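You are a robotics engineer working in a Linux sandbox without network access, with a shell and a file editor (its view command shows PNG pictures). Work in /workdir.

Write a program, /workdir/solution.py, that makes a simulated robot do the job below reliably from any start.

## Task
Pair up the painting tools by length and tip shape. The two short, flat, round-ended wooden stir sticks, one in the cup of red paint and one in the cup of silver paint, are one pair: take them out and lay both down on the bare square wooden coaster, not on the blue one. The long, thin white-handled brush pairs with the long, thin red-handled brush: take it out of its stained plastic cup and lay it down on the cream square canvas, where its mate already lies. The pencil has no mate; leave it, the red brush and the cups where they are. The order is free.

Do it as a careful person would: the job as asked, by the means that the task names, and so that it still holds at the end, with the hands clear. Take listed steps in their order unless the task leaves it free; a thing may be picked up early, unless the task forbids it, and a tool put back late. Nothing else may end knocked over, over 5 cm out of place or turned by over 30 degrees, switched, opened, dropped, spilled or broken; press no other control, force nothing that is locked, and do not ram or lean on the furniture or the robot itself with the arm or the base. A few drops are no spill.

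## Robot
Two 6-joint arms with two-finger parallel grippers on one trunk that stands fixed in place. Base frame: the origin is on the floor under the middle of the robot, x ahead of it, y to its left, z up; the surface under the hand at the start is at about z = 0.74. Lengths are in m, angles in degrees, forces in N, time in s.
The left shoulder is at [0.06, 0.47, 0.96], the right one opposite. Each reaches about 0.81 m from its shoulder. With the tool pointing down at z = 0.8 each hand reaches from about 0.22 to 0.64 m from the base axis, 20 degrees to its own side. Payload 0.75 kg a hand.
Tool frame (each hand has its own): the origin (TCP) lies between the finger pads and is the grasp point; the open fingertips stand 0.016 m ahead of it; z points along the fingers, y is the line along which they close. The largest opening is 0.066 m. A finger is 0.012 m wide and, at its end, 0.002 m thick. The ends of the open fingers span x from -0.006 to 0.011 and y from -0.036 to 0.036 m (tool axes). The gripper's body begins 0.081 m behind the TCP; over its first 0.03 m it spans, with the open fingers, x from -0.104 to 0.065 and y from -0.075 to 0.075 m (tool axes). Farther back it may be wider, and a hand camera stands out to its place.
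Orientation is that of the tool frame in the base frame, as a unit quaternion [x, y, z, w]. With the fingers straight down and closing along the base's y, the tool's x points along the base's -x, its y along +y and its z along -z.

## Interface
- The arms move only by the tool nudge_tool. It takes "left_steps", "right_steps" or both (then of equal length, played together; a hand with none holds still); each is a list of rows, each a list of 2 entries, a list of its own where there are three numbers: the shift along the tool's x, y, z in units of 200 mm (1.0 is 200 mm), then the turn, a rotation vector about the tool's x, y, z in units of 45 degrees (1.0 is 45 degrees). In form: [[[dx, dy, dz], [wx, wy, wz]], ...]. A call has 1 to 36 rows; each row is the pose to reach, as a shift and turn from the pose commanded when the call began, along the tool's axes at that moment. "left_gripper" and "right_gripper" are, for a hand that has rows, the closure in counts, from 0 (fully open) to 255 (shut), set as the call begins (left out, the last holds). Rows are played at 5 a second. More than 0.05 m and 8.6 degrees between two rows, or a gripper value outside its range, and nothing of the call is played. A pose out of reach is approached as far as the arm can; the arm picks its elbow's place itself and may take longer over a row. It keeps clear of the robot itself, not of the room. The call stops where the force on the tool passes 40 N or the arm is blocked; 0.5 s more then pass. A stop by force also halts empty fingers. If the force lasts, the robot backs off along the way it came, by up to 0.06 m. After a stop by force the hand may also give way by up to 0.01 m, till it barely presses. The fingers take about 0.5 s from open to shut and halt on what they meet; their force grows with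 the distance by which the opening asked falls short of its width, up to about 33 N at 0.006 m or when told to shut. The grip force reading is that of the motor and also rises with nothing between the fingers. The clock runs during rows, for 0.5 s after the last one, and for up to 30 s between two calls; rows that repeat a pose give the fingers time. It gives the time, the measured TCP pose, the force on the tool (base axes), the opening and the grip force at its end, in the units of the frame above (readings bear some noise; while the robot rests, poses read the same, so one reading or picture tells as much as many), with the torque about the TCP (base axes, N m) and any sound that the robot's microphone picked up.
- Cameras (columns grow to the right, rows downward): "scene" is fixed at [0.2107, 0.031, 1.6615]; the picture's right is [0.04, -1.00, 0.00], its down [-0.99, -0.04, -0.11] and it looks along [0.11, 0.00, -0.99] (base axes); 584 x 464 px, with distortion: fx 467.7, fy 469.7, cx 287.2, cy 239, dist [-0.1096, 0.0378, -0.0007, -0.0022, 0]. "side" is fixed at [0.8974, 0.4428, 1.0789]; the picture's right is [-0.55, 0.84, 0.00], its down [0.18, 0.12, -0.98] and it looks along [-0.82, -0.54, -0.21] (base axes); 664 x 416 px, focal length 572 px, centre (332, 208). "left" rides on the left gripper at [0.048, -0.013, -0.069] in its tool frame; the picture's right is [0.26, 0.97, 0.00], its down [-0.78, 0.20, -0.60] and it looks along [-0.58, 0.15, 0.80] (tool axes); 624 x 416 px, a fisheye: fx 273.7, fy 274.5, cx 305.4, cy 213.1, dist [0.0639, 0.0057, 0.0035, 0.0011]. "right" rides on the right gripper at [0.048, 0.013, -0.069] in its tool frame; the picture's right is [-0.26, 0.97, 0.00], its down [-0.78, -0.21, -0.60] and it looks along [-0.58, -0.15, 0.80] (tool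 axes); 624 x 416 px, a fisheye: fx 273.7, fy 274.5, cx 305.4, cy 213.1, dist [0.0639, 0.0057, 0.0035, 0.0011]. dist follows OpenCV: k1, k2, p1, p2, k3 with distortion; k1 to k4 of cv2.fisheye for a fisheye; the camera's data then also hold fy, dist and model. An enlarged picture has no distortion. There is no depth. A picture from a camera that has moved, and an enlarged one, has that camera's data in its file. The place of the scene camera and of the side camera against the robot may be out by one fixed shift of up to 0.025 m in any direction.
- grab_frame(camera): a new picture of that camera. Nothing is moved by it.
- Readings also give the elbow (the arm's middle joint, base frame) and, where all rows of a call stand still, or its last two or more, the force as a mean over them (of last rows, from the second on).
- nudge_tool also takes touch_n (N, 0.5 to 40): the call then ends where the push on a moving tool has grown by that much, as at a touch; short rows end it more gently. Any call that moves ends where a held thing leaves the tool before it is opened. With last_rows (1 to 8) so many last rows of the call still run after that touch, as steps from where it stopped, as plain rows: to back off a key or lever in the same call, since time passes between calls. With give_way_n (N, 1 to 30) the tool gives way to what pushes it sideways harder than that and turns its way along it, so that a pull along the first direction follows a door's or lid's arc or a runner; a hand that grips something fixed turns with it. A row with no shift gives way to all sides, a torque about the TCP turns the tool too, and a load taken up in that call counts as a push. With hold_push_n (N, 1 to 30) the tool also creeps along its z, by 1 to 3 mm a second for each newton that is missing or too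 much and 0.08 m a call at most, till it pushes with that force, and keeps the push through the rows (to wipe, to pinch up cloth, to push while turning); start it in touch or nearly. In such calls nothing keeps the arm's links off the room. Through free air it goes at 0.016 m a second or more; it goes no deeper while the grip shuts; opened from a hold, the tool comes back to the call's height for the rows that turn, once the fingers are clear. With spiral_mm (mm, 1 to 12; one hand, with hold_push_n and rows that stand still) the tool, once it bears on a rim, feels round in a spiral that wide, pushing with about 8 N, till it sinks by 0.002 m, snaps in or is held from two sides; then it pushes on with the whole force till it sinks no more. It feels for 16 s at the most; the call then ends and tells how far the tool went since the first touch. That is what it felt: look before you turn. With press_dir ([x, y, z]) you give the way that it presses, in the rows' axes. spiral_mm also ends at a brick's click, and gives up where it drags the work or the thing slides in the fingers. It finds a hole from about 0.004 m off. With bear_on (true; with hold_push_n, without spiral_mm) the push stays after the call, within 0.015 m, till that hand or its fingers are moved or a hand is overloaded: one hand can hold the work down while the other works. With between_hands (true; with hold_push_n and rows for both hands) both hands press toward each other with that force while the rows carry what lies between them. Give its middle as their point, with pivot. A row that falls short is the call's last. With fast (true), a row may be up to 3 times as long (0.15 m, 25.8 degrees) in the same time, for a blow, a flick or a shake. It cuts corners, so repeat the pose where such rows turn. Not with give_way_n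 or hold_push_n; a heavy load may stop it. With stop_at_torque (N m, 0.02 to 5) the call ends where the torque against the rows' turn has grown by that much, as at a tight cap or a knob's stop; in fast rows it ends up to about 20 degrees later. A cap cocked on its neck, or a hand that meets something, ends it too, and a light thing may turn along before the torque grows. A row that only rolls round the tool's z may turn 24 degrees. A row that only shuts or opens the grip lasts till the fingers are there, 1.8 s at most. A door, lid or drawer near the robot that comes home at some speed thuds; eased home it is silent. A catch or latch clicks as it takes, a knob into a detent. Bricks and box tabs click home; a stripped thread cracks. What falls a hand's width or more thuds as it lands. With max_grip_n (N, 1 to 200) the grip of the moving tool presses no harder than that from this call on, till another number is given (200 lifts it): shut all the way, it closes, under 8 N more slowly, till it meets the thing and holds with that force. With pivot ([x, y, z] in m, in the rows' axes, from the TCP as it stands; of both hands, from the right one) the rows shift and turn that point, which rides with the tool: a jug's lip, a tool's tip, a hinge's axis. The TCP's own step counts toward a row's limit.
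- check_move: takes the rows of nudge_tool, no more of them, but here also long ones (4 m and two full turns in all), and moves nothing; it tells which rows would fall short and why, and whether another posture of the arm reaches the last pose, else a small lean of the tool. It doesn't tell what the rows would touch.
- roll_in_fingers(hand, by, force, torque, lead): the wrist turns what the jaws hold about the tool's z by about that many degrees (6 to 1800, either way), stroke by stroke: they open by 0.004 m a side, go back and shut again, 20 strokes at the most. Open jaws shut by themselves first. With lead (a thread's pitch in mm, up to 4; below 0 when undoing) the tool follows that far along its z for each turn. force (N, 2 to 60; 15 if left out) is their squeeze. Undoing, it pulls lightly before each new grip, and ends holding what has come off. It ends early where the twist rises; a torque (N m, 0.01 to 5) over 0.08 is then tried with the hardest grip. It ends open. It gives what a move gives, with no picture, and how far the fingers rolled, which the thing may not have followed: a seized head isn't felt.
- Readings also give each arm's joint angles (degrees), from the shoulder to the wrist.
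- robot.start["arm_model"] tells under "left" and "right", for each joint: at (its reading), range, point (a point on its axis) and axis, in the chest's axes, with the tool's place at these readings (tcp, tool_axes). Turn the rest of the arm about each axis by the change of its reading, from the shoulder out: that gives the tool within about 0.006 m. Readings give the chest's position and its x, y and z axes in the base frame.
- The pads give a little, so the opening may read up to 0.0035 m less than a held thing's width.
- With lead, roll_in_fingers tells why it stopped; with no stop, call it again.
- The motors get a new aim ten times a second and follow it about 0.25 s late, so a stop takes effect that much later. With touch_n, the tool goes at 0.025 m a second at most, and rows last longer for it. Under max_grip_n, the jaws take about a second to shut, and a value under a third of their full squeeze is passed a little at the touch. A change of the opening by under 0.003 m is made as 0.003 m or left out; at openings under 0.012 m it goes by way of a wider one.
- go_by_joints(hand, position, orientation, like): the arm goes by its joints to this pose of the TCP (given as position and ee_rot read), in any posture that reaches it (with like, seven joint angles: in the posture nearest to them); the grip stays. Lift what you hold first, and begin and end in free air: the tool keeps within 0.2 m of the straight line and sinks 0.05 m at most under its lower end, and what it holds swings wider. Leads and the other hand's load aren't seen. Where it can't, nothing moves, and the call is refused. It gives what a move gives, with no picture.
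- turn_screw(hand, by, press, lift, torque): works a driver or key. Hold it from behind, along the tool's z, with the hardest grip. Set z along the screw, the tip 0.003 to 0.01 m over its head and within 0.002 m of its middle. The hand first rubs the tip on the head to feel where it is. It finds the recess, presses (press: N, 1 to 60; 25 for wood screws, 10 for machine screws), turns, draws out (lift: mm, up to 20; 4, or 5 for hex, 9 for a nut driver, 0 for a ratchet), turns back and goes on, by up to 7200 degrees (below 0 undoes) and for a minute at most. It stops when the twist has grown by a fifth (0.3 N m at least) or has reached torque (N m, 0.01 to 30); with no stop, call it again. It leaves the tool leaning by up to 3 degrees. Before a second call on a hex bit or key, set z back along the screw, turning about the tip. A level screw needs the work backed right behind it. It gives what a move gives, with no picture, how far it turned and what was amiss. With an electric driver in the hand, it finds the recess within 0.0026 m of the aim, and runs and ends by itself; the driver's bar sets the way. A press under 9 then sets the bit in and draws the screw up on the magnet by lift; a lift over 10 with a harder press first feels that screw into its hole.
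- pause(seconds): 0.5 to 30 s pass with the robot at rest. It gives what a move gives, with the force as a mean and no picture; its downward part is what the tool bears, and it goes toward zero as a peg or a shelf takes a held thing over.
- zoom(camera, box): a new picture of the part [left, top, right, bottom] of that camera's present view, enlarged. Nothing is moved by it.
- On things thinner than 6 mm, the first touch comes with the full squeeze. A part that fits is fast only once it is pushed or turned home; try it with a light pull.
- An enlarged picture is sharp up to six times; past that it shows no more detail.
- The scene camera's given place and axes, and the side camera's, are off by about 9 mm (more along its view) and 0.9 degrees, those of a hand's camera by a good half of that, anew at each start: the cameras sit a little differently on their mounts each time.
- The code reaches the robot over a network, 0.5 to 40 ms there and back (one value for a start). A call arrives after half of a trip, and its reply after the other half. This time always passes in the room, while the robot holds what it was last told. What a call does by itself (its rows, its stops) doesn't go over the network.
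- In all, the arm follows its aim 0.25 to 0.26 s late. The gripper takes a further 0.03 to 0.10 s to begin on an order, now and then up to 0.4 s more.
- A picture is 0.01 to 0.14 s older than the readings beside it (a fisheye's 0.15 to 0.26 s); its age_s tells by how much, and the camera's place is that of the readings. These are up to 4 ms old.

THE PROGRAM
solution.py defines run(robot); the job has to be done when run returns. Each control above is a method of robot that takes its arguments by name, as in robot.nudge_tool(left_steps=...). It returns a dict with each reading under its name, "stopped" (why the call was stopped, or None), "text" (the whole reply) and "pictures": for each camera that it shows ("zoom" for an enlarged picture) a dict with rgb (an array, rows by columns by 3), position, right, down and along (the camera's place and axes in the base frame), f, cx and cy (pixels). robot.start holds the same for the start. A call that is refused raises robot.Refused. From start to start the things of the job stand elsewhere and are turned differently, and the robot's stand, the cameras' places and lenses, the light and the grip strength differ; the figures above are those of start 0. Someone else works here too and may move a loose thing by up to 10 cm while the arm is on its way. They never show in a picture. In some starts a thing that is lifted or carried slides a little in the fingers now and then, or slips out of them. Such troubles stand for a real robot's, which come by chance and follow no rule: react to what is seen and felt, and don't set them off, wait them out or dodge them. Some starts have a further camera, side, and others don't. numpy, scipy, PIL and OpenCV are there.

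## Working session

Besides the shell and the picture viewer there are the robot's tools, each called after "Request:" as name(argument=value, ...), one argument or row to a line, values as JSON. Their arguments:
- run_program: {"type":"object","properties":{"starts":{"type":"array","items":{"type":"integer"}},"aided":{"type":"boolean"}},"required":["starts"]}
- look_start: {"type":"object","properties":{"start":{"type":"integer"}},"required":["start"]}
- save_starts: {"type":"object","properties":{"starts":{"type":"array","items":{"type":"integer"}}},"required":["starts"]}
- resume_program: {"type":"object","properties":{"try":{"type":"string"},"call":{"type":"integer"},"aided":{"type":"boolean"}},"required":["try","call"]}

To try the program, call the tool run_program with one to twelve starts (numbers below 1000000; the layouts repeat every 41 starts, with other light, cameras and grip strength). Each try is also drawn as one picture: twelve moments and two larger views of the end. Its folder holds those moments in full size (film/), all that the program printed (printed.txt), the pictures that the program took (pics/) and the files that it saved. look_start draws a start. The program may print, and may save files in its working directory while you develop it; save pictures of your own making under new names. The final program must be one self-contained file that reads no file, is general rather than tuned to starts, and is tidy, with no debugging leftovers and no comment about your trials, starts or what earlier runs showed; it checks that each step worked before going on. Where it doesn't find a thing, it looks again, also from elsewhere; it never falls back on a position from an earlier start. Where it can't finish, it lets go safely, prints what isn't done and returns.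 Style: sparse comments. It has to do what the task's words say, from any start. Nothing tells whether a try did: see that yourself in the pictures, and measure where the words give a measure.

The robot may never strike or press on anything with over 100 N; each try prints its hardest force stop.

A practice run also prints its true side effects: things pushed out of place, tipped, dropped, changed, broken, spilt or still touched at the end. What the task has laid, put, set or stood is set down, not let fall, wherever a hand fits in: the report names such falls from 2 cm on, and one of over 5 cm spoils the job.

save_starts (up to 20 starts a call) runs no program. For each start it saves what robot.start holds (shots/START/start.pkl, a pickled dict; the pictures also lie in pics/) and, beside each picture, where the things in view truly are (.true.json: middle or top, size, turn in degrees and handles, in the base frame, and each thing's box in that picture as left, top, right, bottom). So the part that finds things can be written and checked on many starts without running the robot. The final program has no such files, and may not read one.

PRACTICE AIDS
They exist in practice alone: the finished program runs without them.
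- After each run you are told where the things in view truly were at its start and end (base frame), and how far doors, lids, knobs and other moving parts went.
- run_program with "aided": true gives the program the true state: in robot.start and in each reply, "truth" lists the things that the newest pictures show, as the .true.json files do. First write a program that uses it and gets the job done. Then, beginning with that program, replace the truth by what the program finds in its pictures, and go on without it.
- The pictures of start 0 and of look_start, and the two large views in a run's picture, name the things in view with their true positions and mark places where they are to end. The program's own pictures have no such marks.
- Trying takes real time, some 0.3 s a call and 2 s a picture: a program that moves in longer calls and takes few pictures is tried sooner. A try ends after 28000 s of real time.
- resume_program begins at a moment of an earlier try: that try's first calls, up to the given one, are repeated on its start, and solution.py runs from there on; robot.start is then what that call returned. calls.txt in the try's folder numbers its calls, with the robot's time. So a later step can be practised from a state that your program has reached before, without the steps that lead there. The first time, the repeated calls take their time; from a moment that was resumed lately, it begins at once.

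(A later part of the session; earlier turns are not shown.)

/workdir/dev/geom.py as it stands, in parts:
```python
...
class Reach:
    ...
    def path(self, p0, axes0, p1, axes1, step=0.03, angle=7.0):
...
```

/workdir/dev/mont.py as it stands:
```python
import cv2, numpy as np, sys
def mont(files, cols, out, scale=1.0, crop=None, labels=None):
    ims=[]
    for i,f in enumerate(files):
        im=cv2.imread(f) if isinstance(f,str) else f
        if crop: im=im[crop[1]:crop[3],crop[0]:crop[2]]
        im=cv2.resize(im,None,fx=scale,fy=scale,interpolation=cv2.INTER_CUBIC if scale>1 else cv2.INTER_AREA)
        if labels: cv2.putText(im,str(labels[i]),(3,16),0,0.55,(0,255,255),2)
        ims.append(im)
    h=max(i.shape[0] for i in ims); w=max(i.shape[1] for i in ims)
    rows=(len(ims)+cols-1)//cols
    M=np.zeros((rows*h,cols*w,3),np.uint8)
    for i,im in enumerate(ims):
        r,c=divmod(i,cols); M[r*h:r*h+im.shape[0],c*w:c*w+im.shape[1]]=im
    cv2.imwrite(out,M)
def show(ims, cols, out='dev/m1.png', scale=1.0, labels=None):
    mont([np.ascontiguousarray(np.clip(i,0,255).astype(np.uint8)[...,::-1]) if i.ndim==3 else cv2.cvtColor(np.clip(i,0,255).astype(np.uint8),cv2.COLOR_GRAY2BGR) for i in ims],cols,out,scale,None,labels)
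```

```bash
cd /workdir && wc -l solution.py dev/{geom,fit,find,plan,job}.py; grep -vE "^  (guess|square|cups|pic)" runs/007_start7/log.txt | cut -c1-200 | awk '/^SEEN/{c++} {print}' | head -150
```

```text
  1439 solution.py
   169 dev/geom.py
   392 dev/fit.py
   282 dev/find.py
   199 dev/plan.py
   340 dev/job.py
  2821 total
  move right 15 [ 0.267 -0.579  1.046] [-3.5  0.9 -3.7] 1.0313 0.066 [-8.5, 6.0, -9.1] None 3.6
  move left 14 [0.268 0.579 1.046] [-1.6 -1.2 -3.6] 1.1516 0.066 [-9.0, -6.3, -9.1] None 6.9
  rod white brush [ 4.735  1.834 15.908] [   0.268    0.144 -160.893    0.   ] 0.9256 0.7777 like 1.0
  rod silver stir stick [ -3.894   0.185 -14.868] [ -0.616  -0.08  100.801  -2.042] 0.9834 0.9054 like 0.9167
  rod red stir stick [ -0.481   1.129 -17.085] [ 0.025  0.553 39.636 -2.291] 0.9277 0.8839 like 1.0
SEEN wooden coaster [ 0.51  -0.028  0.746] 63  False err [-5.562 19.164  3.   ] 63.0 0
SEEN canvas [0.302 0.27  0.776] 0  False err [-8.335 19.966 18.   ] -90.0 0
SEEN white brush [0.498 0.178 0.814] -161 True False err [-6.4  20.35  0.  ] 110.0 30
SEEN silver stir stick [ 0.327 -0.11   0.791] 100 True False err [-6.018 17.348  0.   ] 11.0 36
SEEN red stir stick [0.29  0.058 0.791] 40 True False err [-6.443 18.935  0.   ] -45.0 36
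PLAN white brush left 62 0.05 [0.3   0.225 0.776] 177.3505 0.0 0.3533
  move left 31 [0.467 0.167 0.923] [-0.487 -0.485  8.043] 1.0068 0.066 [2.9, -3.8, 7.1] None 17.4
  mount [-6.145 -1.457  6.224] 0.9807
  rod white brush [  1.596 -44.081   3.937] [-4.238 -2.07   0.613  0.   ] 0.9236 0.7775 like 1.0
register [  1.596 -44.081   3.937] [  1.596 -44.081   0.   ]
  move left 5 [0.487 0.14  0.876] [-2.336  2.278  3.308] 0.4435 0.066 [-11.1, 14.0, 2.4] None 19.7
  rod white brush [-2.174  2.146 -3.506] [-0.35   0.705 -0.022  0.   ] 0.893 0.7069 like 1.0
  move left 4 [0.506 0.141 0.843] [-4.351 -1.375  2.808] 0.3259 0.066 [-13.0, 12.8, 3.9] None 21.5
  move left 2 [0.509 0.144 0.843] [-3.367 -2.229  2.608] 0.299 0.066 [-11.8, 9.3, 3.1] None 22.4
  rod white brush [-2.722  2.954  0.408] [ 0.205  0.934 -0.193  0.   ] 0.8816 0.7232 like 0.8931
  move left 2 [0.508 0.146 0.84 ] [-1.459 -3.57  -0.751] 0.5247 0.066 [7.1, -9.0, 2.1] None 23.7
  move left 2 [0.506 0.15  0.835] [-1.651 -0.81  -8.71 ] 0.9809 0.066 [12.1, -13.5, -3.3] None 24.6
  move left 2 [0.505 0.149 0.835] [ -3.043   1.449 -17.169] 1.8456 0.066 [5.1, -4.9, -8.3] None 25.6
  move left 7 [0.504 0.148 0.837] [ -3.143   0.349 -15.069] 1.6236 0.0057 [6.8, -5.6, -0.6] None 30.1
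gripped 0.0057 0.0547 62.356 0.0014
  move left 8 [0.52  0.157 0.909] [ -4.256   0.149 -21.821] 2.2308 0.0057 [-1.9, 1.9, -10.3] None 32.2
  move left 2 [0.521 0.156 0.916] [ -3.456  -0.251 -21.674] 2.2676 0.0057 [-1.6, 1.7, -9.5] None 33.2
PLAN lay white brush [0.301 0.181 0.776] 177.3505 0.0 0.3319
carry level 0.0 0.02
  move left 15 [0.33  0.174 0.833] [ 2.883 -5.013  5.679] 1.354 0.0057 [1.8, -3.4, 3.3] None 36.8
  marks [0.    0.01  0.004] 1.1116 1.5276
TRUTH hover [0.31, 0.186, 0.833] 85.0 85 [0.822, 0.845] exp [0.304 0.176 0.829] 87 83 goal [0.31, 0.25, 0.758]
refound [ 0. 10.  0.] 0.0
register [ 0. 10.  0.] [  1.596 -39.081   0.   ]
  move left 4 [0.325 0.19  0.807] [ 0.967 -4.926  5.559] 1.2621 0.0057 [3.1, -3.4, 5.1] None 38.3
  move left 5 [0.326 0.191 0.789] [-0.15  -3.139  5.038] 0.709 0.0057 [-4.1, 3.4, 7.8] None 39.8
  move left 3 [0.327 0.191 0.785] [ 0.65  -3.339  6.638] 0.9013 0.0057 [-4.5, 5.3, 15.7] None 41.0
  move left 3 [0.327 0.191 0.782] [ 1.05  -3.339 10.238] 1.0033 0.0057 [-3.3, 3.7, 19.9] None 42.1
down [  0.083   1.587 -10.321] [0.301 0.191 0.776] 177.3505
TRUTH down [0.307, 0.202, 0.784] 86.0 86 [0.775, 0.793] exp [0.301 0.192 0.779] 87 84 goal [0.31, 0.25, 0.754]
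  move left 4 [0.328 0.193 0.782] [ 1.85  -1.539  9.438] 0.8371 0.0268 [-11.0, 11.9, 15.5] None 43.7
  move left 6 [0.322 0.197 0.811] [ -3.45    2.861 -11.462] 1.4391 0.0277 [0.8, 0.3, -8.7] None 45.4
  move left 3 [0.322 0.197 0.831] [ -4.25    2.961 -12.162] 1.5837 0.0277 [-3.3, 1.9, -10.0] None 46.5
  move left 36 [0.269 0.579 1.042] [-1.  -1.3 -8.2] 2.0783 0.0658 [-3.5, -3.8, -7.9] None 54.3
  laid? white brush 1.2614 [0.301 0.185 0.78 ]
  rod white brush [-1.755 -0.132  0.005] [-0.003 -0.036  1.881  0.   ] 0.8932  like 1.0
  rod silver stir stick [ -2.25   -1.302 -14.358] [ -0.649  -0.169 100.861  -2.173] 0.9825 0.907 like 0.9167
  rod red stir stick [ -1.312  -0.421 -16.85 ] [-0.042  0.483 39.694 -2.37 ] 0.9282 0.9046 like 1.0
SEEN wooden coaster [ 0.512 -0.067  0.746] 63  False err [ -3.959 -19.951   3.   ] 63.0 0
SEEN canvas [0.302 0.227 0.776] -1  False err [ -6.963 -19.014  18.   ] -91.0 0
SEEN white brush [0.299 0.185 0.78 ] 177 False True err [ -7.218 -19.146   0.005] 87.0 90
SEEN silver stir stick [ 0.329 -0.149  0.791] 100 True False err [ -4.484 -21.724   0.   ] 11.0 36
SEEN red stir stick [0.291 0.019 0.791] 40 True False err [ -4.834 -20.108   0.   ] -45.0 36
PLAN silver stir stick right 62 0.02 [ 0.504 -0.08   0.746] 328.3589 0.0 0.8556
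  move right 22 [ 0.327 -0.13   0.908] [1.041 1.73  6.674] 1.0279 0.066 [2.6, 4.2, 6.5] None 64.8
  mount [-6.528  5.11  -0.133] 0.9897
  rod silver stir stick [14.04  21.764 -1.812] [-2.278 -2.818 -2.136  1.715] 0.9673 0.8929 like 0.9167
register [14.04  21.764 -1.812] [  1.596 -34.081   0.   ]
  move right 5 [ 0.337 -0.129  0.856] [-1.976 -0.701  3.458] 0.3578 0.066 [-9.8, -14.9, 1.7] None 67.1
  rod silver stir stick [-2.003  2.382  0.595] [-0.047  0.161  0.022  0.925] 0.9633 0.8576 like 0.9167
  move right 4 [ 0.345 -0.14   0.828] [1.319 2.894 6.519] 0.7611 0.066 [3.3, 6.9, 3.8] None 68.9
  move right 2 [ 0.342 -0.144  0.824] [2.214 2.49  5.281] 1.0537 0.066 [-1.4, -2.3, 3.4] None 69.8
  rod silver stir stick [-1.578  1.494 -0.078] [0.158 0.337 0.084 1.841] 0.9383 0.8567 like 0.9167
  move right 2 [ 0.341 -0.144  0.824] [2.969 0.361 4.45 ] 1.0255 0.066 [-4.0, -8.5, 1.6] None 71.4
  move right 7 [ 0.339 -0.144  0.823] [0.969 0.461 3.55 ] 0.3913 0.0073 [-6.1, -10.6, 0.8] None 75.7
gripped 0.0073 0.019 62.6411 0.0011
  move right 8 [ 0.339 -0.162  0.884] [-1.113  1.529 -9.989] 0.7578 0.0073 [7.6, 13.4, -5.1] None 77.9
  move right 3 [ 0.338 -0.165  0.896] [ -2.213  -1.071 -12.029] 1.5965 0.0073 [-1.4, -2.6, -9.0] None 79.0
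PLAN lay silver stir stick [ 0.504 -0.075  0.746] 328.3589 0.0 0.8312
carry level 0.06 0.0134
  move right 27 [ 0.472 -0.052  0.805] [-0.074  2.984  7.24 ] 0.5239 0.0073 [-0.5, 1.6, 3.7] None 85.4
TRUTH hover [0.497, -0.07, 0.793] -122.0 78 [0.781, 0.806] exp [ 0.504 -0.072  0.798] -121 81 goal [0.516, -0.047, 0.743]
refound [ 5.132 13.222  1.757] -0.9083
register [ 5.132 13.222  1.757] [  4.162 -27.469   0.   ]
  move right 3 [ 0.478 -0.045  0.774] [ 1.309 -0.694  3.124] 0.1835 0.0073 [-20.3, -26.5, 4.1] None 87.0
  move right 2 [ 0.478 -0.041  0.778] [ 2.292 -0.372  2.308] 0.3834 0.0073 [4.4, 7.1, 2.8] None 87.9
  move right 5 [ 0.478 -0.039  0.766] [3.574 1.85  7.092] 0.5174 0.0073 [-19.9, -26.3, 4.8] None 89.4
  move right 3 [ 0.479 -0.038  0.766] [ 4.374  2.95  12.892] 0.8722 0.0073 [9.1, 11.4, 8.4] None 90.6
down [2.083 3.322 1.584] [ 0.509 -0.062  0.748] 327.4507
TRUTH down [0.504, -0.057, 0.756] -123.0 81 [0.746, 0.766] exp [ 0.511 -0.058  0.76 ] -122 83 goal [0.518, -0.045, 0.743]
  move right 4 [ 0.479 -0.038  0.766] [ 4.874  3.35  12.992] 0.9872 0.0282 [13.4, 18.7, 1.2] None 92.6
  move right 6 [ 0.473 -0.045  0.784] [ -2.026  -3.65  -19.008] 1.5976 0.0282 [13.0, 16.1, -7.7] None 94.3
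  move right 4 [ 0.472 -0.046  0.813] [ -3.026  -4.85  -22.508] 2.2215 0.0282 [-3.4, -3.5, -8.6] None 95.6
TEXT right hand out of reach, approached as far as the arm can: row 4 (row 4: the arm is stretched; short by 0.034 m and 0.0 degrees) | right joints allow a turn about the tool's z of: [90.0, -250.0]
  move right 21 [ 0.474 -0.043  0.939] [ 204.   537.5 -110.8] 37.9272 0.066 [-6.3, -9.3, 0.1] None 97.1
  laid? white brush 1.2611 [0.303 0.197 0.78 ]
  rod white brush [-1.716 -0.083  0.021] [-0.003 -0.04   1.921  0.   ] 0.8608  like 1.0
  rod silver stir stick [  3.136   4.699 -11.939] [  -0.729   -1.384 -108.223   -0.951] 0.1958 0.921 like 0.0833
  rod silver stir stick [-2.072  4.021 -1.033] [   0.624   -0.274 -125.97     5.241] 0.6681 0.249 like 0.0
  rod silver stir stick [ -1.184  11.22  -19.462] [  0.258   0.056 -43.782   0.175] 0.4447 0.3061 like 0.7177
  lying? silver stir stick 1.0276 [ 0.72  -0.463  0.745]
  rod silver stir stick [ 3.182  2.164 -6.745] [-0.893 -3.44  -4.97   4.635] 0.9858  like 0.0
  lying? silver stir stick 0.9874 [ 0.723 -0.478  0.745]
  rod silver stir stick [-0.953  1.463 10.386] [-0.116  4.196  6.864  3.039] 0.9923  like 0.0
  lying? silver stir stick 0.9564 [ 0.182 -0.568  0.745]
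  rod silver stir stick [-4.271  1.484  8.7  ] [-2.868 -6.959  1.265 20.684] 0.9023  like 0.0
  lying? silver stir stick 0.935 [ 0.175 -0.122  0.745]
  rod silver stir stick [  0.66  -11.475   7.651] [  1.602  -5.131   0.13  -15.141] 0.7565  like 0.9532
  rod red stir stick [ -1.289   1.181 -16.745] [ 0.047  0.542 39.656 -2.199] 0.9285 0.8868 like 1.0
  move right 14 [ 0.422 -0.076  0.951] [  1.6   3.6 -18.8] 1.235 0.066 [23.8, 25.1, 3.5] None 112.0
  move right 17 [ 0.269 -0.581  1.042] [-0.9 -0.5 -8.4] 1.2341 0.066 [-2.3, 2.2, -9.1] None 117.5
SEEN canvas [0.305 0.239 0.776] -1  False err [-4.389 -7.4   18.   ] -91.0 0
SEEN wooden coaster [ 0.521 -0.069  0.746] 63  False err [ 11.502 -13.534   3.   ] 64.0 0
SEEN white brush [0.301 0.197 0.78 ] 177 False True err [-4.606 -7.483  0.021] 87.0 90
SEEN silver stir stick [ 0.172 -0.136  0.741] 90 False False err [-322.803  -68.908   -6.   ] -121.0 90
SEEN red stir stick [0.294 0.03  0.791] 40 True False err [-2.311 -8.534  0.   ] -45.0 36
PLAN red stir stick left 46 0.02 [ 0.505 -0.071  0.746] 277.9114 0.0 16.2917
  move left 18 [0.292 0.026 0.916] [ 3.534 -0.423  7.318] 0.9678 0.0658 [4.1, -3.6, 7.4] None 123.0
  rod red stir stick [  2.962  -6.524 -12.88 ] [-2.533 -2.576  2.42  -2.605] 0.9385 0.546 like 1.0
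register [  2.962  -6.524 -12.88 ] [  6.728 -33.993   0.   ]
  move left 6 [0.282 0.016 0.852] [ 2.874 -2.231  8.53 ] 0.9937 0.0658 [2.7, -3.4, 6.7] None 125.3
  rod red stir stick [-2.586  2.705 11.997] [-0.942  0.611 -0.141 -3.324] 0.9651 0.5216 like 1.0
  move left 3 [0.277 0.014 0.823] [ 2.585 -2.091  7.393] 0.6306 0.0658 [3.6, -4.1, 5.9] None 126.9
  rod red stir stick [-1.225  1.99   0.999] [-0.137 -0.058  0.201 -1.534] 0.9673 0.4916 like 0.4011
  move left 7 [0.276 0.014 0.822] [ 1.185 -2.191  5.693] 0.6306 0.0077 [-1.2, 3.7, 2.4] None 131.6
gripped 0.0077 0.0187 45.7326 -0.0011
  move left 8 [0.257 0.008 0.874] [ -1.272   4.366 -16.533] 1.9592 0.0077 [-0.7, 3.4, -8.9] None 133.7
  move left 3 [0.257 0.008 0.895] [ -1.272   3.566 -17.66 ] 1.9592 0.0077 [-0.5, 2.0, -9.8] None 134.9
carry level 0.06 0.0145
  move left 28 [0.538 0.184 0.794] [-1.6   -3.448  2.602] 0.7255 0.0077 [-12.1, 4.6, 5.5] None 142.0
  move left 3 [0.542 0.185 0.773] [ 0.    -5.297  5.604] 0.912 0.0077 [2.3, -0.9, 4.9] None 143.1
  move left 6 [0.541 0.187 0.757] [ 0.8   -5.645  9.606] 1.0905 0.0077 [-7.4, 2.7, 8.9] None 144.8
  move left 3 [0.542 0.187 0.757] [ 1.6   -5.845 15.406] 1.5615 0.0077 [-20.1, 8.4, 17.6] None 146.0
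down [ 1.6   -0.548  0.802] [0.54 0.15 0.74] 270
TRUTH down [0.539, 0.155, 0.752] 176.0 81 [0.743, 0.762] exp [0.542 0.149 0.752] -179 81 goal [0.509, -0.055, 0.743]
TEXT left joints allow a turn about the tool's z of: [70.0, -270.0] | stops so far: 1, the hardest at 40 N | stopped in row 1 (left hand): the force on the tool passed its limit at 40 N (the readings 
  move left 4 [0.539 0.186 0.758] [-1.3   -6.645 16.306] 1.8761 0.0211 [4.3, -1.5, 0.4] stopped in row 1 (left hand): the force on the tool passed its limit at 40 N (the readings are from after the st
  move left 3 [0.54  0.186 0.757] [ 1.3 -0.1 -0.4] 0.4429 0.0279 [5.1, -0.7, 2.3] None 148.0
  move left 4 [0.538 0.187 0.772] [ -0.7   1.4 -15.7] 1.2278 0.0282 [14.2, -4.1, -9.9] None 149.3
  move left 3 [0.538 0.187 0.788] [ -0.3   0.9 -14.8] 1.2445 0.0282 [19.0, -6.6, -9.4] None 150.4
  move left 25 [0.268 0.58  1.047] [-1.8  0.2 -2.7] 1.081 0.066 [10.0, 5.1, 3.1] None 156.0
  laid? white brush 1.2607 [0.306 0.192 0.78 ]
  rod white brush [-1.788 -1.625 -0.048] [-0.003 -0.034  1.871  0.   ] 0.8941  like 1.0
  laid? silver stir stick 1.0886 [ 0.497 -0.082  0.747]
  rod silver stir stick [-1.165  0.152  0.089] [-0.065 -0.022 -0.63  -2.142] 0.897  like 0.8333
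  laid? red stir stick 0.6328 [ 0.497 -0.082  0.747]
  rod red stir stick [-1.165  0.152  0.089] [-0.065 -0.022 -0.63  -2.142] 0.897  like 0.0
  laid? red stir stick 0.6084 [ 0.521 -0.018  0.747]
  rod red stir stick [ 0.027 -1.435  0.054] [-0.007  0.011  0.045  0.509] 0.4151  like 0.0
  laid? red stir stick 0.3205 [ 0.554 -0.093  0.747]
  rod red stir stick [ 0.605 -2.615  0.08 ] [ 0.027  0.013 -0.929 -0.974] 0.2848  like 0.0805
  rod red stir stick [  0.935   0.808 -13.925] [ -0.07   -0.02  -60.082   0.082] 0.2181 0.9313 like 0.0085
  rod red stir stick [ 0.084  3.978 -8.344] [  -0.164    0.101 -100.186    0.322] 0.1621 0.7443 like 0.0
  rod red stir stick [  2.722   5.437 -12.697] [  -0.724   -0.991 -108.278   -1.056] 0.178 0.9176 like 0.0833
  lying? red stir stick 0.7949 [0.537 0.14  0.745]
  rod red stir stick [ 2.502  0.988 29.759] [-0.391 -0.179  1.503  0.55 ] 0.9006  like 1.0
SEEN wooden coaster [ 0.51  -0.07   0.746] 65  False err [  1.379 -15.14    3.   ] 64.0 0
SEEN canvas [0.307 0.232 0.776] -1  False err [ -1.83  -13.928  18.   ] -91.0 0
SEEN white brush [0.304 0.19  0.78 ] 177 False True err [ -2.118 -14.052  -0.048] 87.0 90
SEEN silver stir stick [ 0.496 -0.082  0.747] -31 False True err [  0.714 -14.988   0.089] -121.0 90
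```

View /workdir/runs/007_start7/film.png

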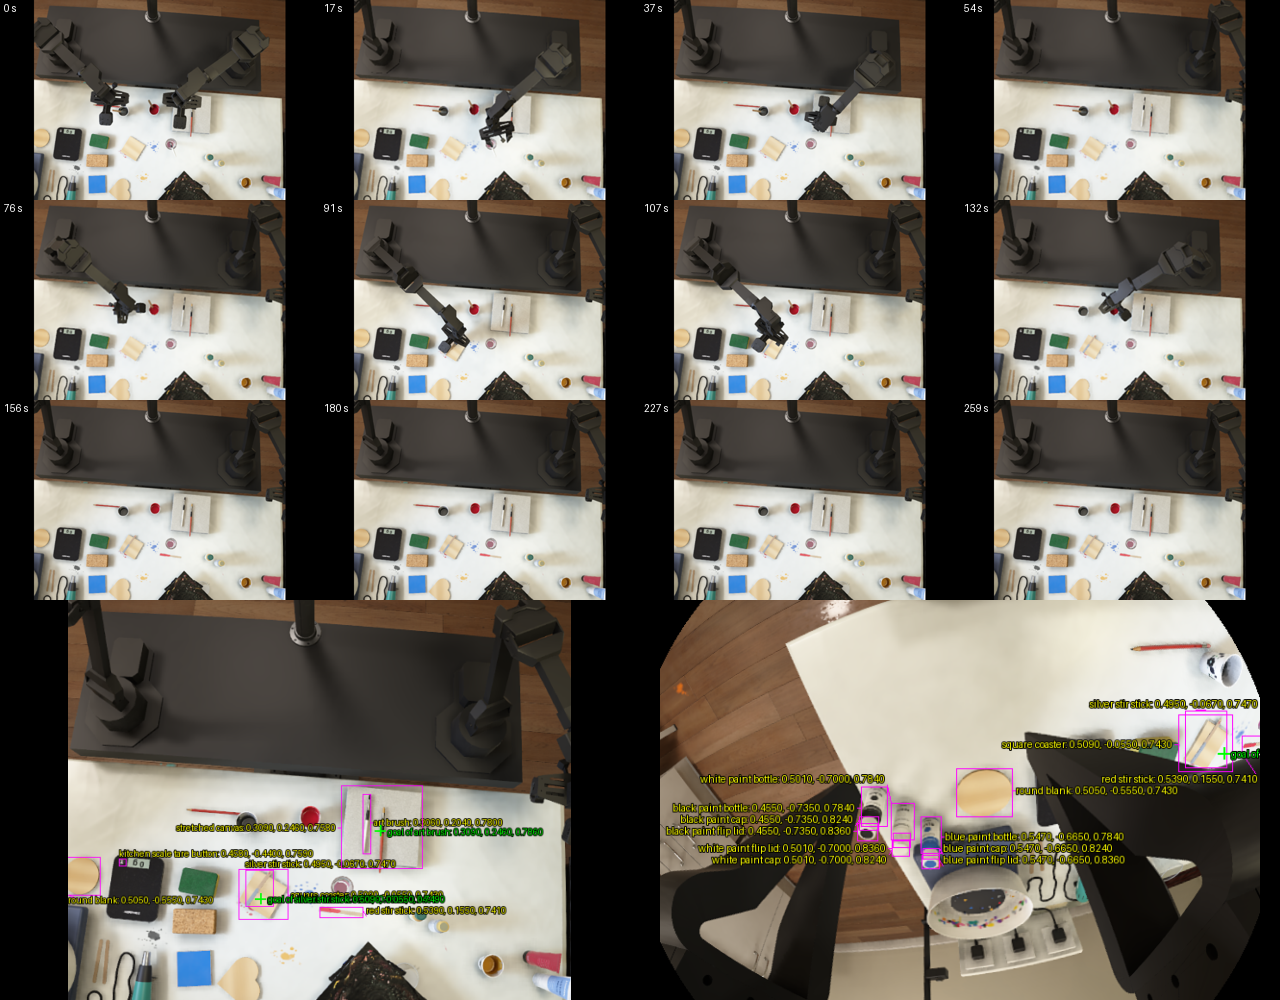

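```bash
cd /workdir && grep -nE "PLAN red|sight|zoom.*left" -A1 runs/007_start7/log.txt | grep -E "PLAN|rod|zoom" | tail -14 | cut -c1-170; python3 - <<'EOF'
import sys,pickle; sys.path.insert(0,'dev')
from mont import show
L=pickle.load(open('runs/007_start7/log.pkl','rb'))
idx=[i for i,e in enumerate(L) if e['tag'].startswith('sight red')]
print(idx)
sel=[idx[2],idx[3],idx[3]-1,idx[3]-9]
for i in range(idx[3]-10,idx[3]): print(i,L[i]['cam'],L[i]['zoom'],L[i]['tag'])
show([L[i]['pic']['rgb'] for i in sel],4,scale=.7,labels=sel)
EOF
```

```text
192:  pic 46 call 90 zoom {'camera': 'left', 'box': [198, 135, 380, 317]}
193-  rod red stir stick [-1.225  1.99   0.999] [-0.137 -0.058  0.201 -1.534] 0.9673 0.4916 like 0.4011
244:PLAN red stir stick left 66 0.023 [ 0.524 -0.054  0.746] 319.3699 0.0 4.0315
246:  pic 55 call 112 zoom {'camera': 'left', 'box': [210, 23, 401, 215]}
247-  rod red stir stick [9.553 7.584 6.074] [ 2.279 -0.94   3.04   2.253] 0.8527  like 0.272
284:PLAN red stir stick left 66 0.023 [ 0.524 -0.054  0.746] 319.3722 0.0 4.0309
286:  pic 63 call 125 zoom {'camera': 'left', 'box': [210, 25, 401, 216]}
287-  rod red stir stick [9.673 5.604 3.276] [ 1.181 -0.871  3.07   2.306] 0.853  like 0.3244
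324:PLAN red stir stick left 66 0.023 [ 0.524 -0.054  0.746] 319.3774 0.0 4.0346
326:  pic 71 call 138 zoom {'camera': 'left', 'box': [210, 25, 400, 216]}
327-  rod red stir stick [9.462 6.043 3.982] [ 1.304 -0.786  3.077  2.041] 0.8745  like 0.3075
364:PLAN red stir stick left 66 0.023 [ 0.524 -0.054  0.746] 319.3684 0.0 4.0314
366:  pic 79 call 151 zoom {'camera': 'left', 'box': [211, 28, 400, 217]}
367-  rod red stir stick [9.287 5.796 2.381] [ 1.087 -0.825  3.065  2.193] 0.8839  like 0.2243
[44, 45, 46, 55, 63, 71, 79]
45 left True sight red stir stick
46 left True sight red stir stick
47 scene False 
48 scene False survey
49 scene True 
50 scene True 
51 scene True 
52 scene True 
53 scene True 
54 scene True 
```

View /workdir/dev/m1.png

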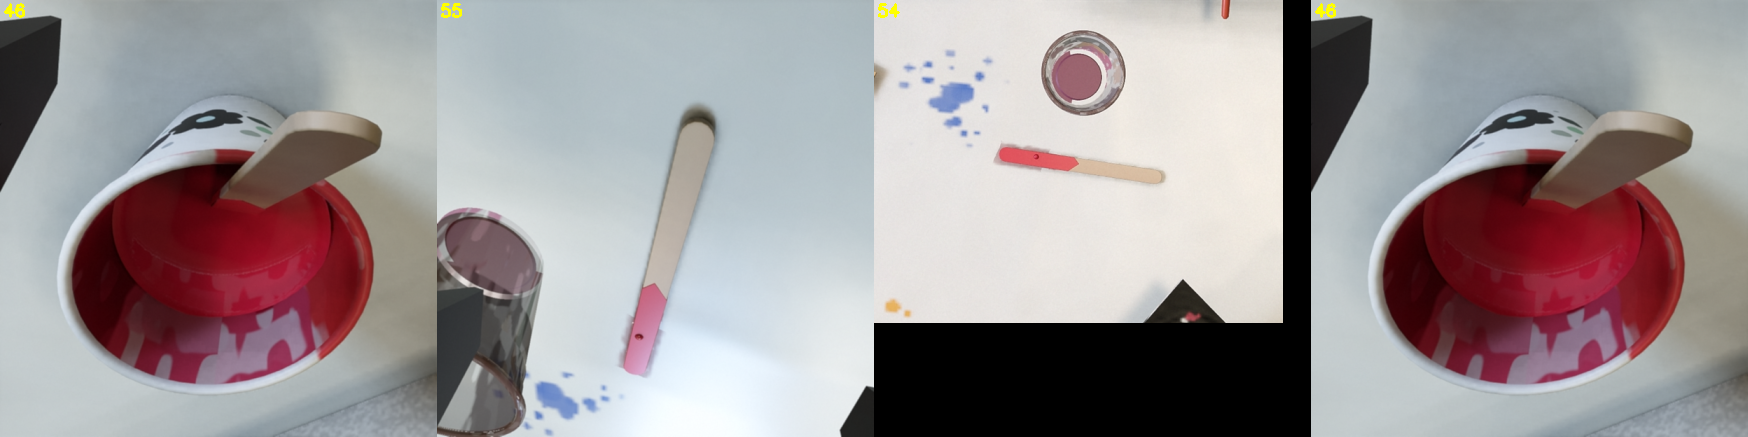

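```bash
cd /workdir; ls dev runs; wc -l dev/*.py; cat dev/geom.py
```

```text
dev:
a.txt
b.txt
base0.py
build.sh
dbg.py
dims.py
exp2.py
exp3.py
find.py
fing.py
fing2.py
fit.py
geom.py
ident.py
ident0.pkl
ident1.pkl
ident10.pkl
ident15.pkl
ident2.pkl
ident4.pkl
job.py
m1.png
m2.png
mont.py
mounts.pkl
old
plan.py
t_fit.py
t_hover.py
t_lib.py
t_scene.py
v.py

runs:
003_start0
004_start0
004_start1
004_start10
004_start15
004_start2
004_start4
005_start0
006_start1
006_start2
006_start3
006_start4
006_start5
006_start6
007_start7
   13 dev/base0.py
   57 dev/dbg.py
   34 dev/dims.py
   63 dev/exp2.py
   82 dev/exp3.py
  282 dev/find.py
   20 dev/fing.py
   47 dev/fing2.py
  392 dev/fit.py
  169 dev/geom.py
   66 dev/ident.py
  340 dev/job.py
   17 dev/mont.py
  199 dev/plan.py
   34 dev/t_fit.py
   35 dev/t_hover.py
   23 dev/t_lib.py
   21 dev/t_scene.py
    5 dev/v.py
 1899 total
"""Lays the two stir sticks on the wooden coaster and the white brush on the canvas."""
import copy
from collections import namedtuple

import cv2
import numpy as np
from scipy import ndimage
from scipy.spatial import cKDTree
from scipy.spatial.transform import Rotation

UP = np.array([0.0, 0.0, 1.0])
TABLE = 0.74
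OPEN = 0.066
FINGER_TIP = 0.016


def unit(v):
    v = np.asarray(v, float)
    return v / np.maximum(np.linalg.norm(v, axis=-1, keepdims=True), 1e-12)


def heading(degrees):
    a = np.radians(degrees)
    return np.stack([np.cos(a), np.sin(a), 0.0 * a], -1)


def bearing(v):
    return float(np.degrees(np.arctan2(v[1], v[0])))


def wrap(degrees, period=360.0):
    return (degrees + period / 2) % period - period / 2


def turn(vector):
    return Rotation.from_rotvec(vector).as_matrix()


def turn_vector(matrix):
    return Rotation.from_matrix(matrix).as_rotvec()


def levelling(normal):
    """The smallest turn that sets normal upright."""
    axis = np.cross(normal, UP)
    return turn(unit(axis) * np.arctan2(np.linalg.norm(axis), normal[2]))


def lattice(xs, ys, zs):
    return np.array([(x, y, z) for x in xs for y in ys for z in zs])


def ramp(value, zero, one):
    return np.clip((value - zero) / (one - zero), 0.0, 1.0)


def tool_axes(azimuth, tilt):
    """Fingers down, the hand facing azimuth, then swung forward by tilt."""
    f, t = heading(azimuth), np.radians(tilt)
    z = f * np.sin(t) - UP * np.cos(t)
    x = -f * np.cos(t) - UP * np.sin(t)
    return np.column_stack([x, np.cross(z, x), z])


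class View:
    """A picture with its camera model."""

    def __init__(self, picture):
        self.rgb = np.asarray(picture["rgb"], np.float32)
        self.h, self.w = self.rgb.shape[:2]
        self.origin = np.array(picture["position"], float)
        u, _, vt = np.linalg.svd(np.column_stack([picture[k] for k in ("right", "down", "along")]))
        self.axes = u @ vt
        self.f = np.array([picture["f"], picture.get("fy", picture["f"])], float)
        self.c = np.array([picture["cx"], picture["cy"]], float)
        self.fisheye = picture.get("model") == "fisheye"
        self.dist = None if picture.get("dist") is None else np.array(picture["dist"], float)

    def project(self, points):
        q = (np.asarray(points, float) - self.origin) @ self.axes
        k = self.dist
        if self.fisheye:
            r = np.maximum(np.hypot(q[..., 0], q[..., 1]), 1e-9)
            a = np.arctan2(r, q[..., 2])
            s = np.minimum(a * a, 3.0)
            xy = q[..., :2] * (a * (1 + s * (k[0] + s * (k[1] + s * (k[2] + s * k[3])))) / r)[..., None]
        else:
            xy = q[..., :2] / np.maximum(q[..., 2:], 1e-4)
            if k is not None:
                x, y = xy[..., 0], xy[..., 1]
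                s = np.minimum(x * x + y * y, 2.0)
                g = 1 + s * (k[0] + s * (k[1] + s * k[4]))
                xy = np.stack([x * g + 2 * k[2] * x * y + k[3] * (s + 2 * x * x),
                               y * g + k[2] * (s + 2 * y * y) + 2 * k[3] * x * y], -1)
        return xy * self.f + self.c

    def at_height(self, point, z):
        """Where the line of sight through point meets the level z."""
        return self.origin + (point - self.origin) * (z - self.origin[2]) / (point[2] - self.origin[2])

    def inside(self, pixels, margin=1.0):
        x, y = pixels[..., 0], pixels[..., 1]
        return (x >= margin) & (y >= margin) & (x <= self.w - 1 - margin) & (y <= self.h - 1 - margin)


def sample(image, pixels):
    shape = pixels.shape[:-1]
    flat = np.clip(pixels.reshape(-1, 2), -1e4, 1e4).astype(np.float32)
    count = len(flat)
    flat = np.resize(flat, (-(-count // 512), 512, 2))
    out = cv2.remap(image, flat, None, cv2.INTER_LINEAR, borderMode=cv2.BORDER_REPLICATE)
    return out.reshape((-1,) + image.shape[2:])[:count].reshape(shape + image.shape[2:])


class Reach:
    """Closed-form joint angles of one arm, elbow up."""

    def __init__(self, model, chest):
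        points = np.array(model["point"], float) + chest
        self.shoulder = points[1]
        upper, fore = points[3] - points[1], points[5] - points[3]
        self.upper, self.fore = np.linalg.norm(upper), np.linalg.norm(fore)
        self.hand = np.linalg.norm(np.array(model["tcp"]) + chest - points[5])
        self.crank = model["at"][3] - np.degrees(np.arccos(unit(upper) @ unit(fore)))
        self.limits = np.array(model["range"], float)[[1, 3, 4, 5, 6]]

    def solve(self, p, axes):
        """Gives the joint angles from the shoulder's pitch on, the elbow and the wrist."""
        wrist = p - self.hand * axes[:, 2]
        w = wrist - self.shoulder
        cosine = (w @ w - self.upper ** 2 - self.fore ** 2) / (2 * self.upper * self.fore)
        bend = np.arccos(np.clip(cosine, -1, 1))
        a1 = np.arctan2(np.hypot(w[0], w[1]), w[2]) - np.arctan2(
            self.fore * np.sin(bend), self.upper + self.fore * np.cos(bend))
        out = unit([w[0], w[1], 0.0])
        side = np.array([-out[1], out[0], 0.0])
        along = out * np.sin(a1 + bend) + UP * np.cos(a1 + bend)
        under = out * np.cos(a1 + bend) - UP * np.sin(a1 + bend)
        z = axes[:, 2]
        twist = np.arctan2(z @ side, z @ under)
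        hinge = side * np.cos(twist) - under * np.sin(twist)
        angles = np.degrees([a1, bend, twist, np.arccos(np.clip(z @ along, -1, 1)),
                             np.arctan2(hinge @ axes[:, 0], hinge @ axes[:, 1])])
        angles += [-self.crank, self.crank, 0, 0, 0]
        return angles, self.shoulder + self.upper * (out * np.sin(a1) + UP * np.cos(a1)), wrist

    def margin(self, q):
        """Degrees left to the nearest joint limit or stretched posture."""
        room = np.minimum(q - self.limits[:, 0], self.limits[:, 1] - q)
        return min(room[0] * 2, room[1], room[2], room[3], room[4], q[1] - self.crank - 12, q[3] - 12)

    def split(self, p, axes):
        """Orientation as a swing from straight down and a heading counted from the arm's plane."""
        z = axes[:, 2]
        swing = np.cross(-UP, z)
        swing = unit(swing) * np.arctan2(np.linalg.norm(swing), -z[2])
        facing = bearing(-(turn(-swing) @ axes)[:, 0])
        plane = bearing(p - self.hand * z - self.shoulder)
        return swing, plane + wrap(facing - plane)

    def path(self, p0, axes0, p1, axes1, step=0.03, angle=7.0):
        s0, h0 = self.split(p0, axes0)
        s1, h1 = self.split(p1, axes1)
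        if np.linalg.norm(turn_vector(axes0.T @ axes1)) < 0.3:
            h1 = h0 + wrap(h1 - h0)
        swept = abs(h1 - h0) + np.degrees(np.linalg.norm(s1 - s0))
        n = int(max(1, np.ceil(np.linalg.norm(p1 - p0) / step), np.ceil(swept / angle)))
        return [(p0 + (p1 - p0) * t, turn(s0 + (s1 - s0) * t) @ tool_axes(h0 + (h1 - h0) * t, 0))
                for t in np.arange(1, n + 1) / n]
```

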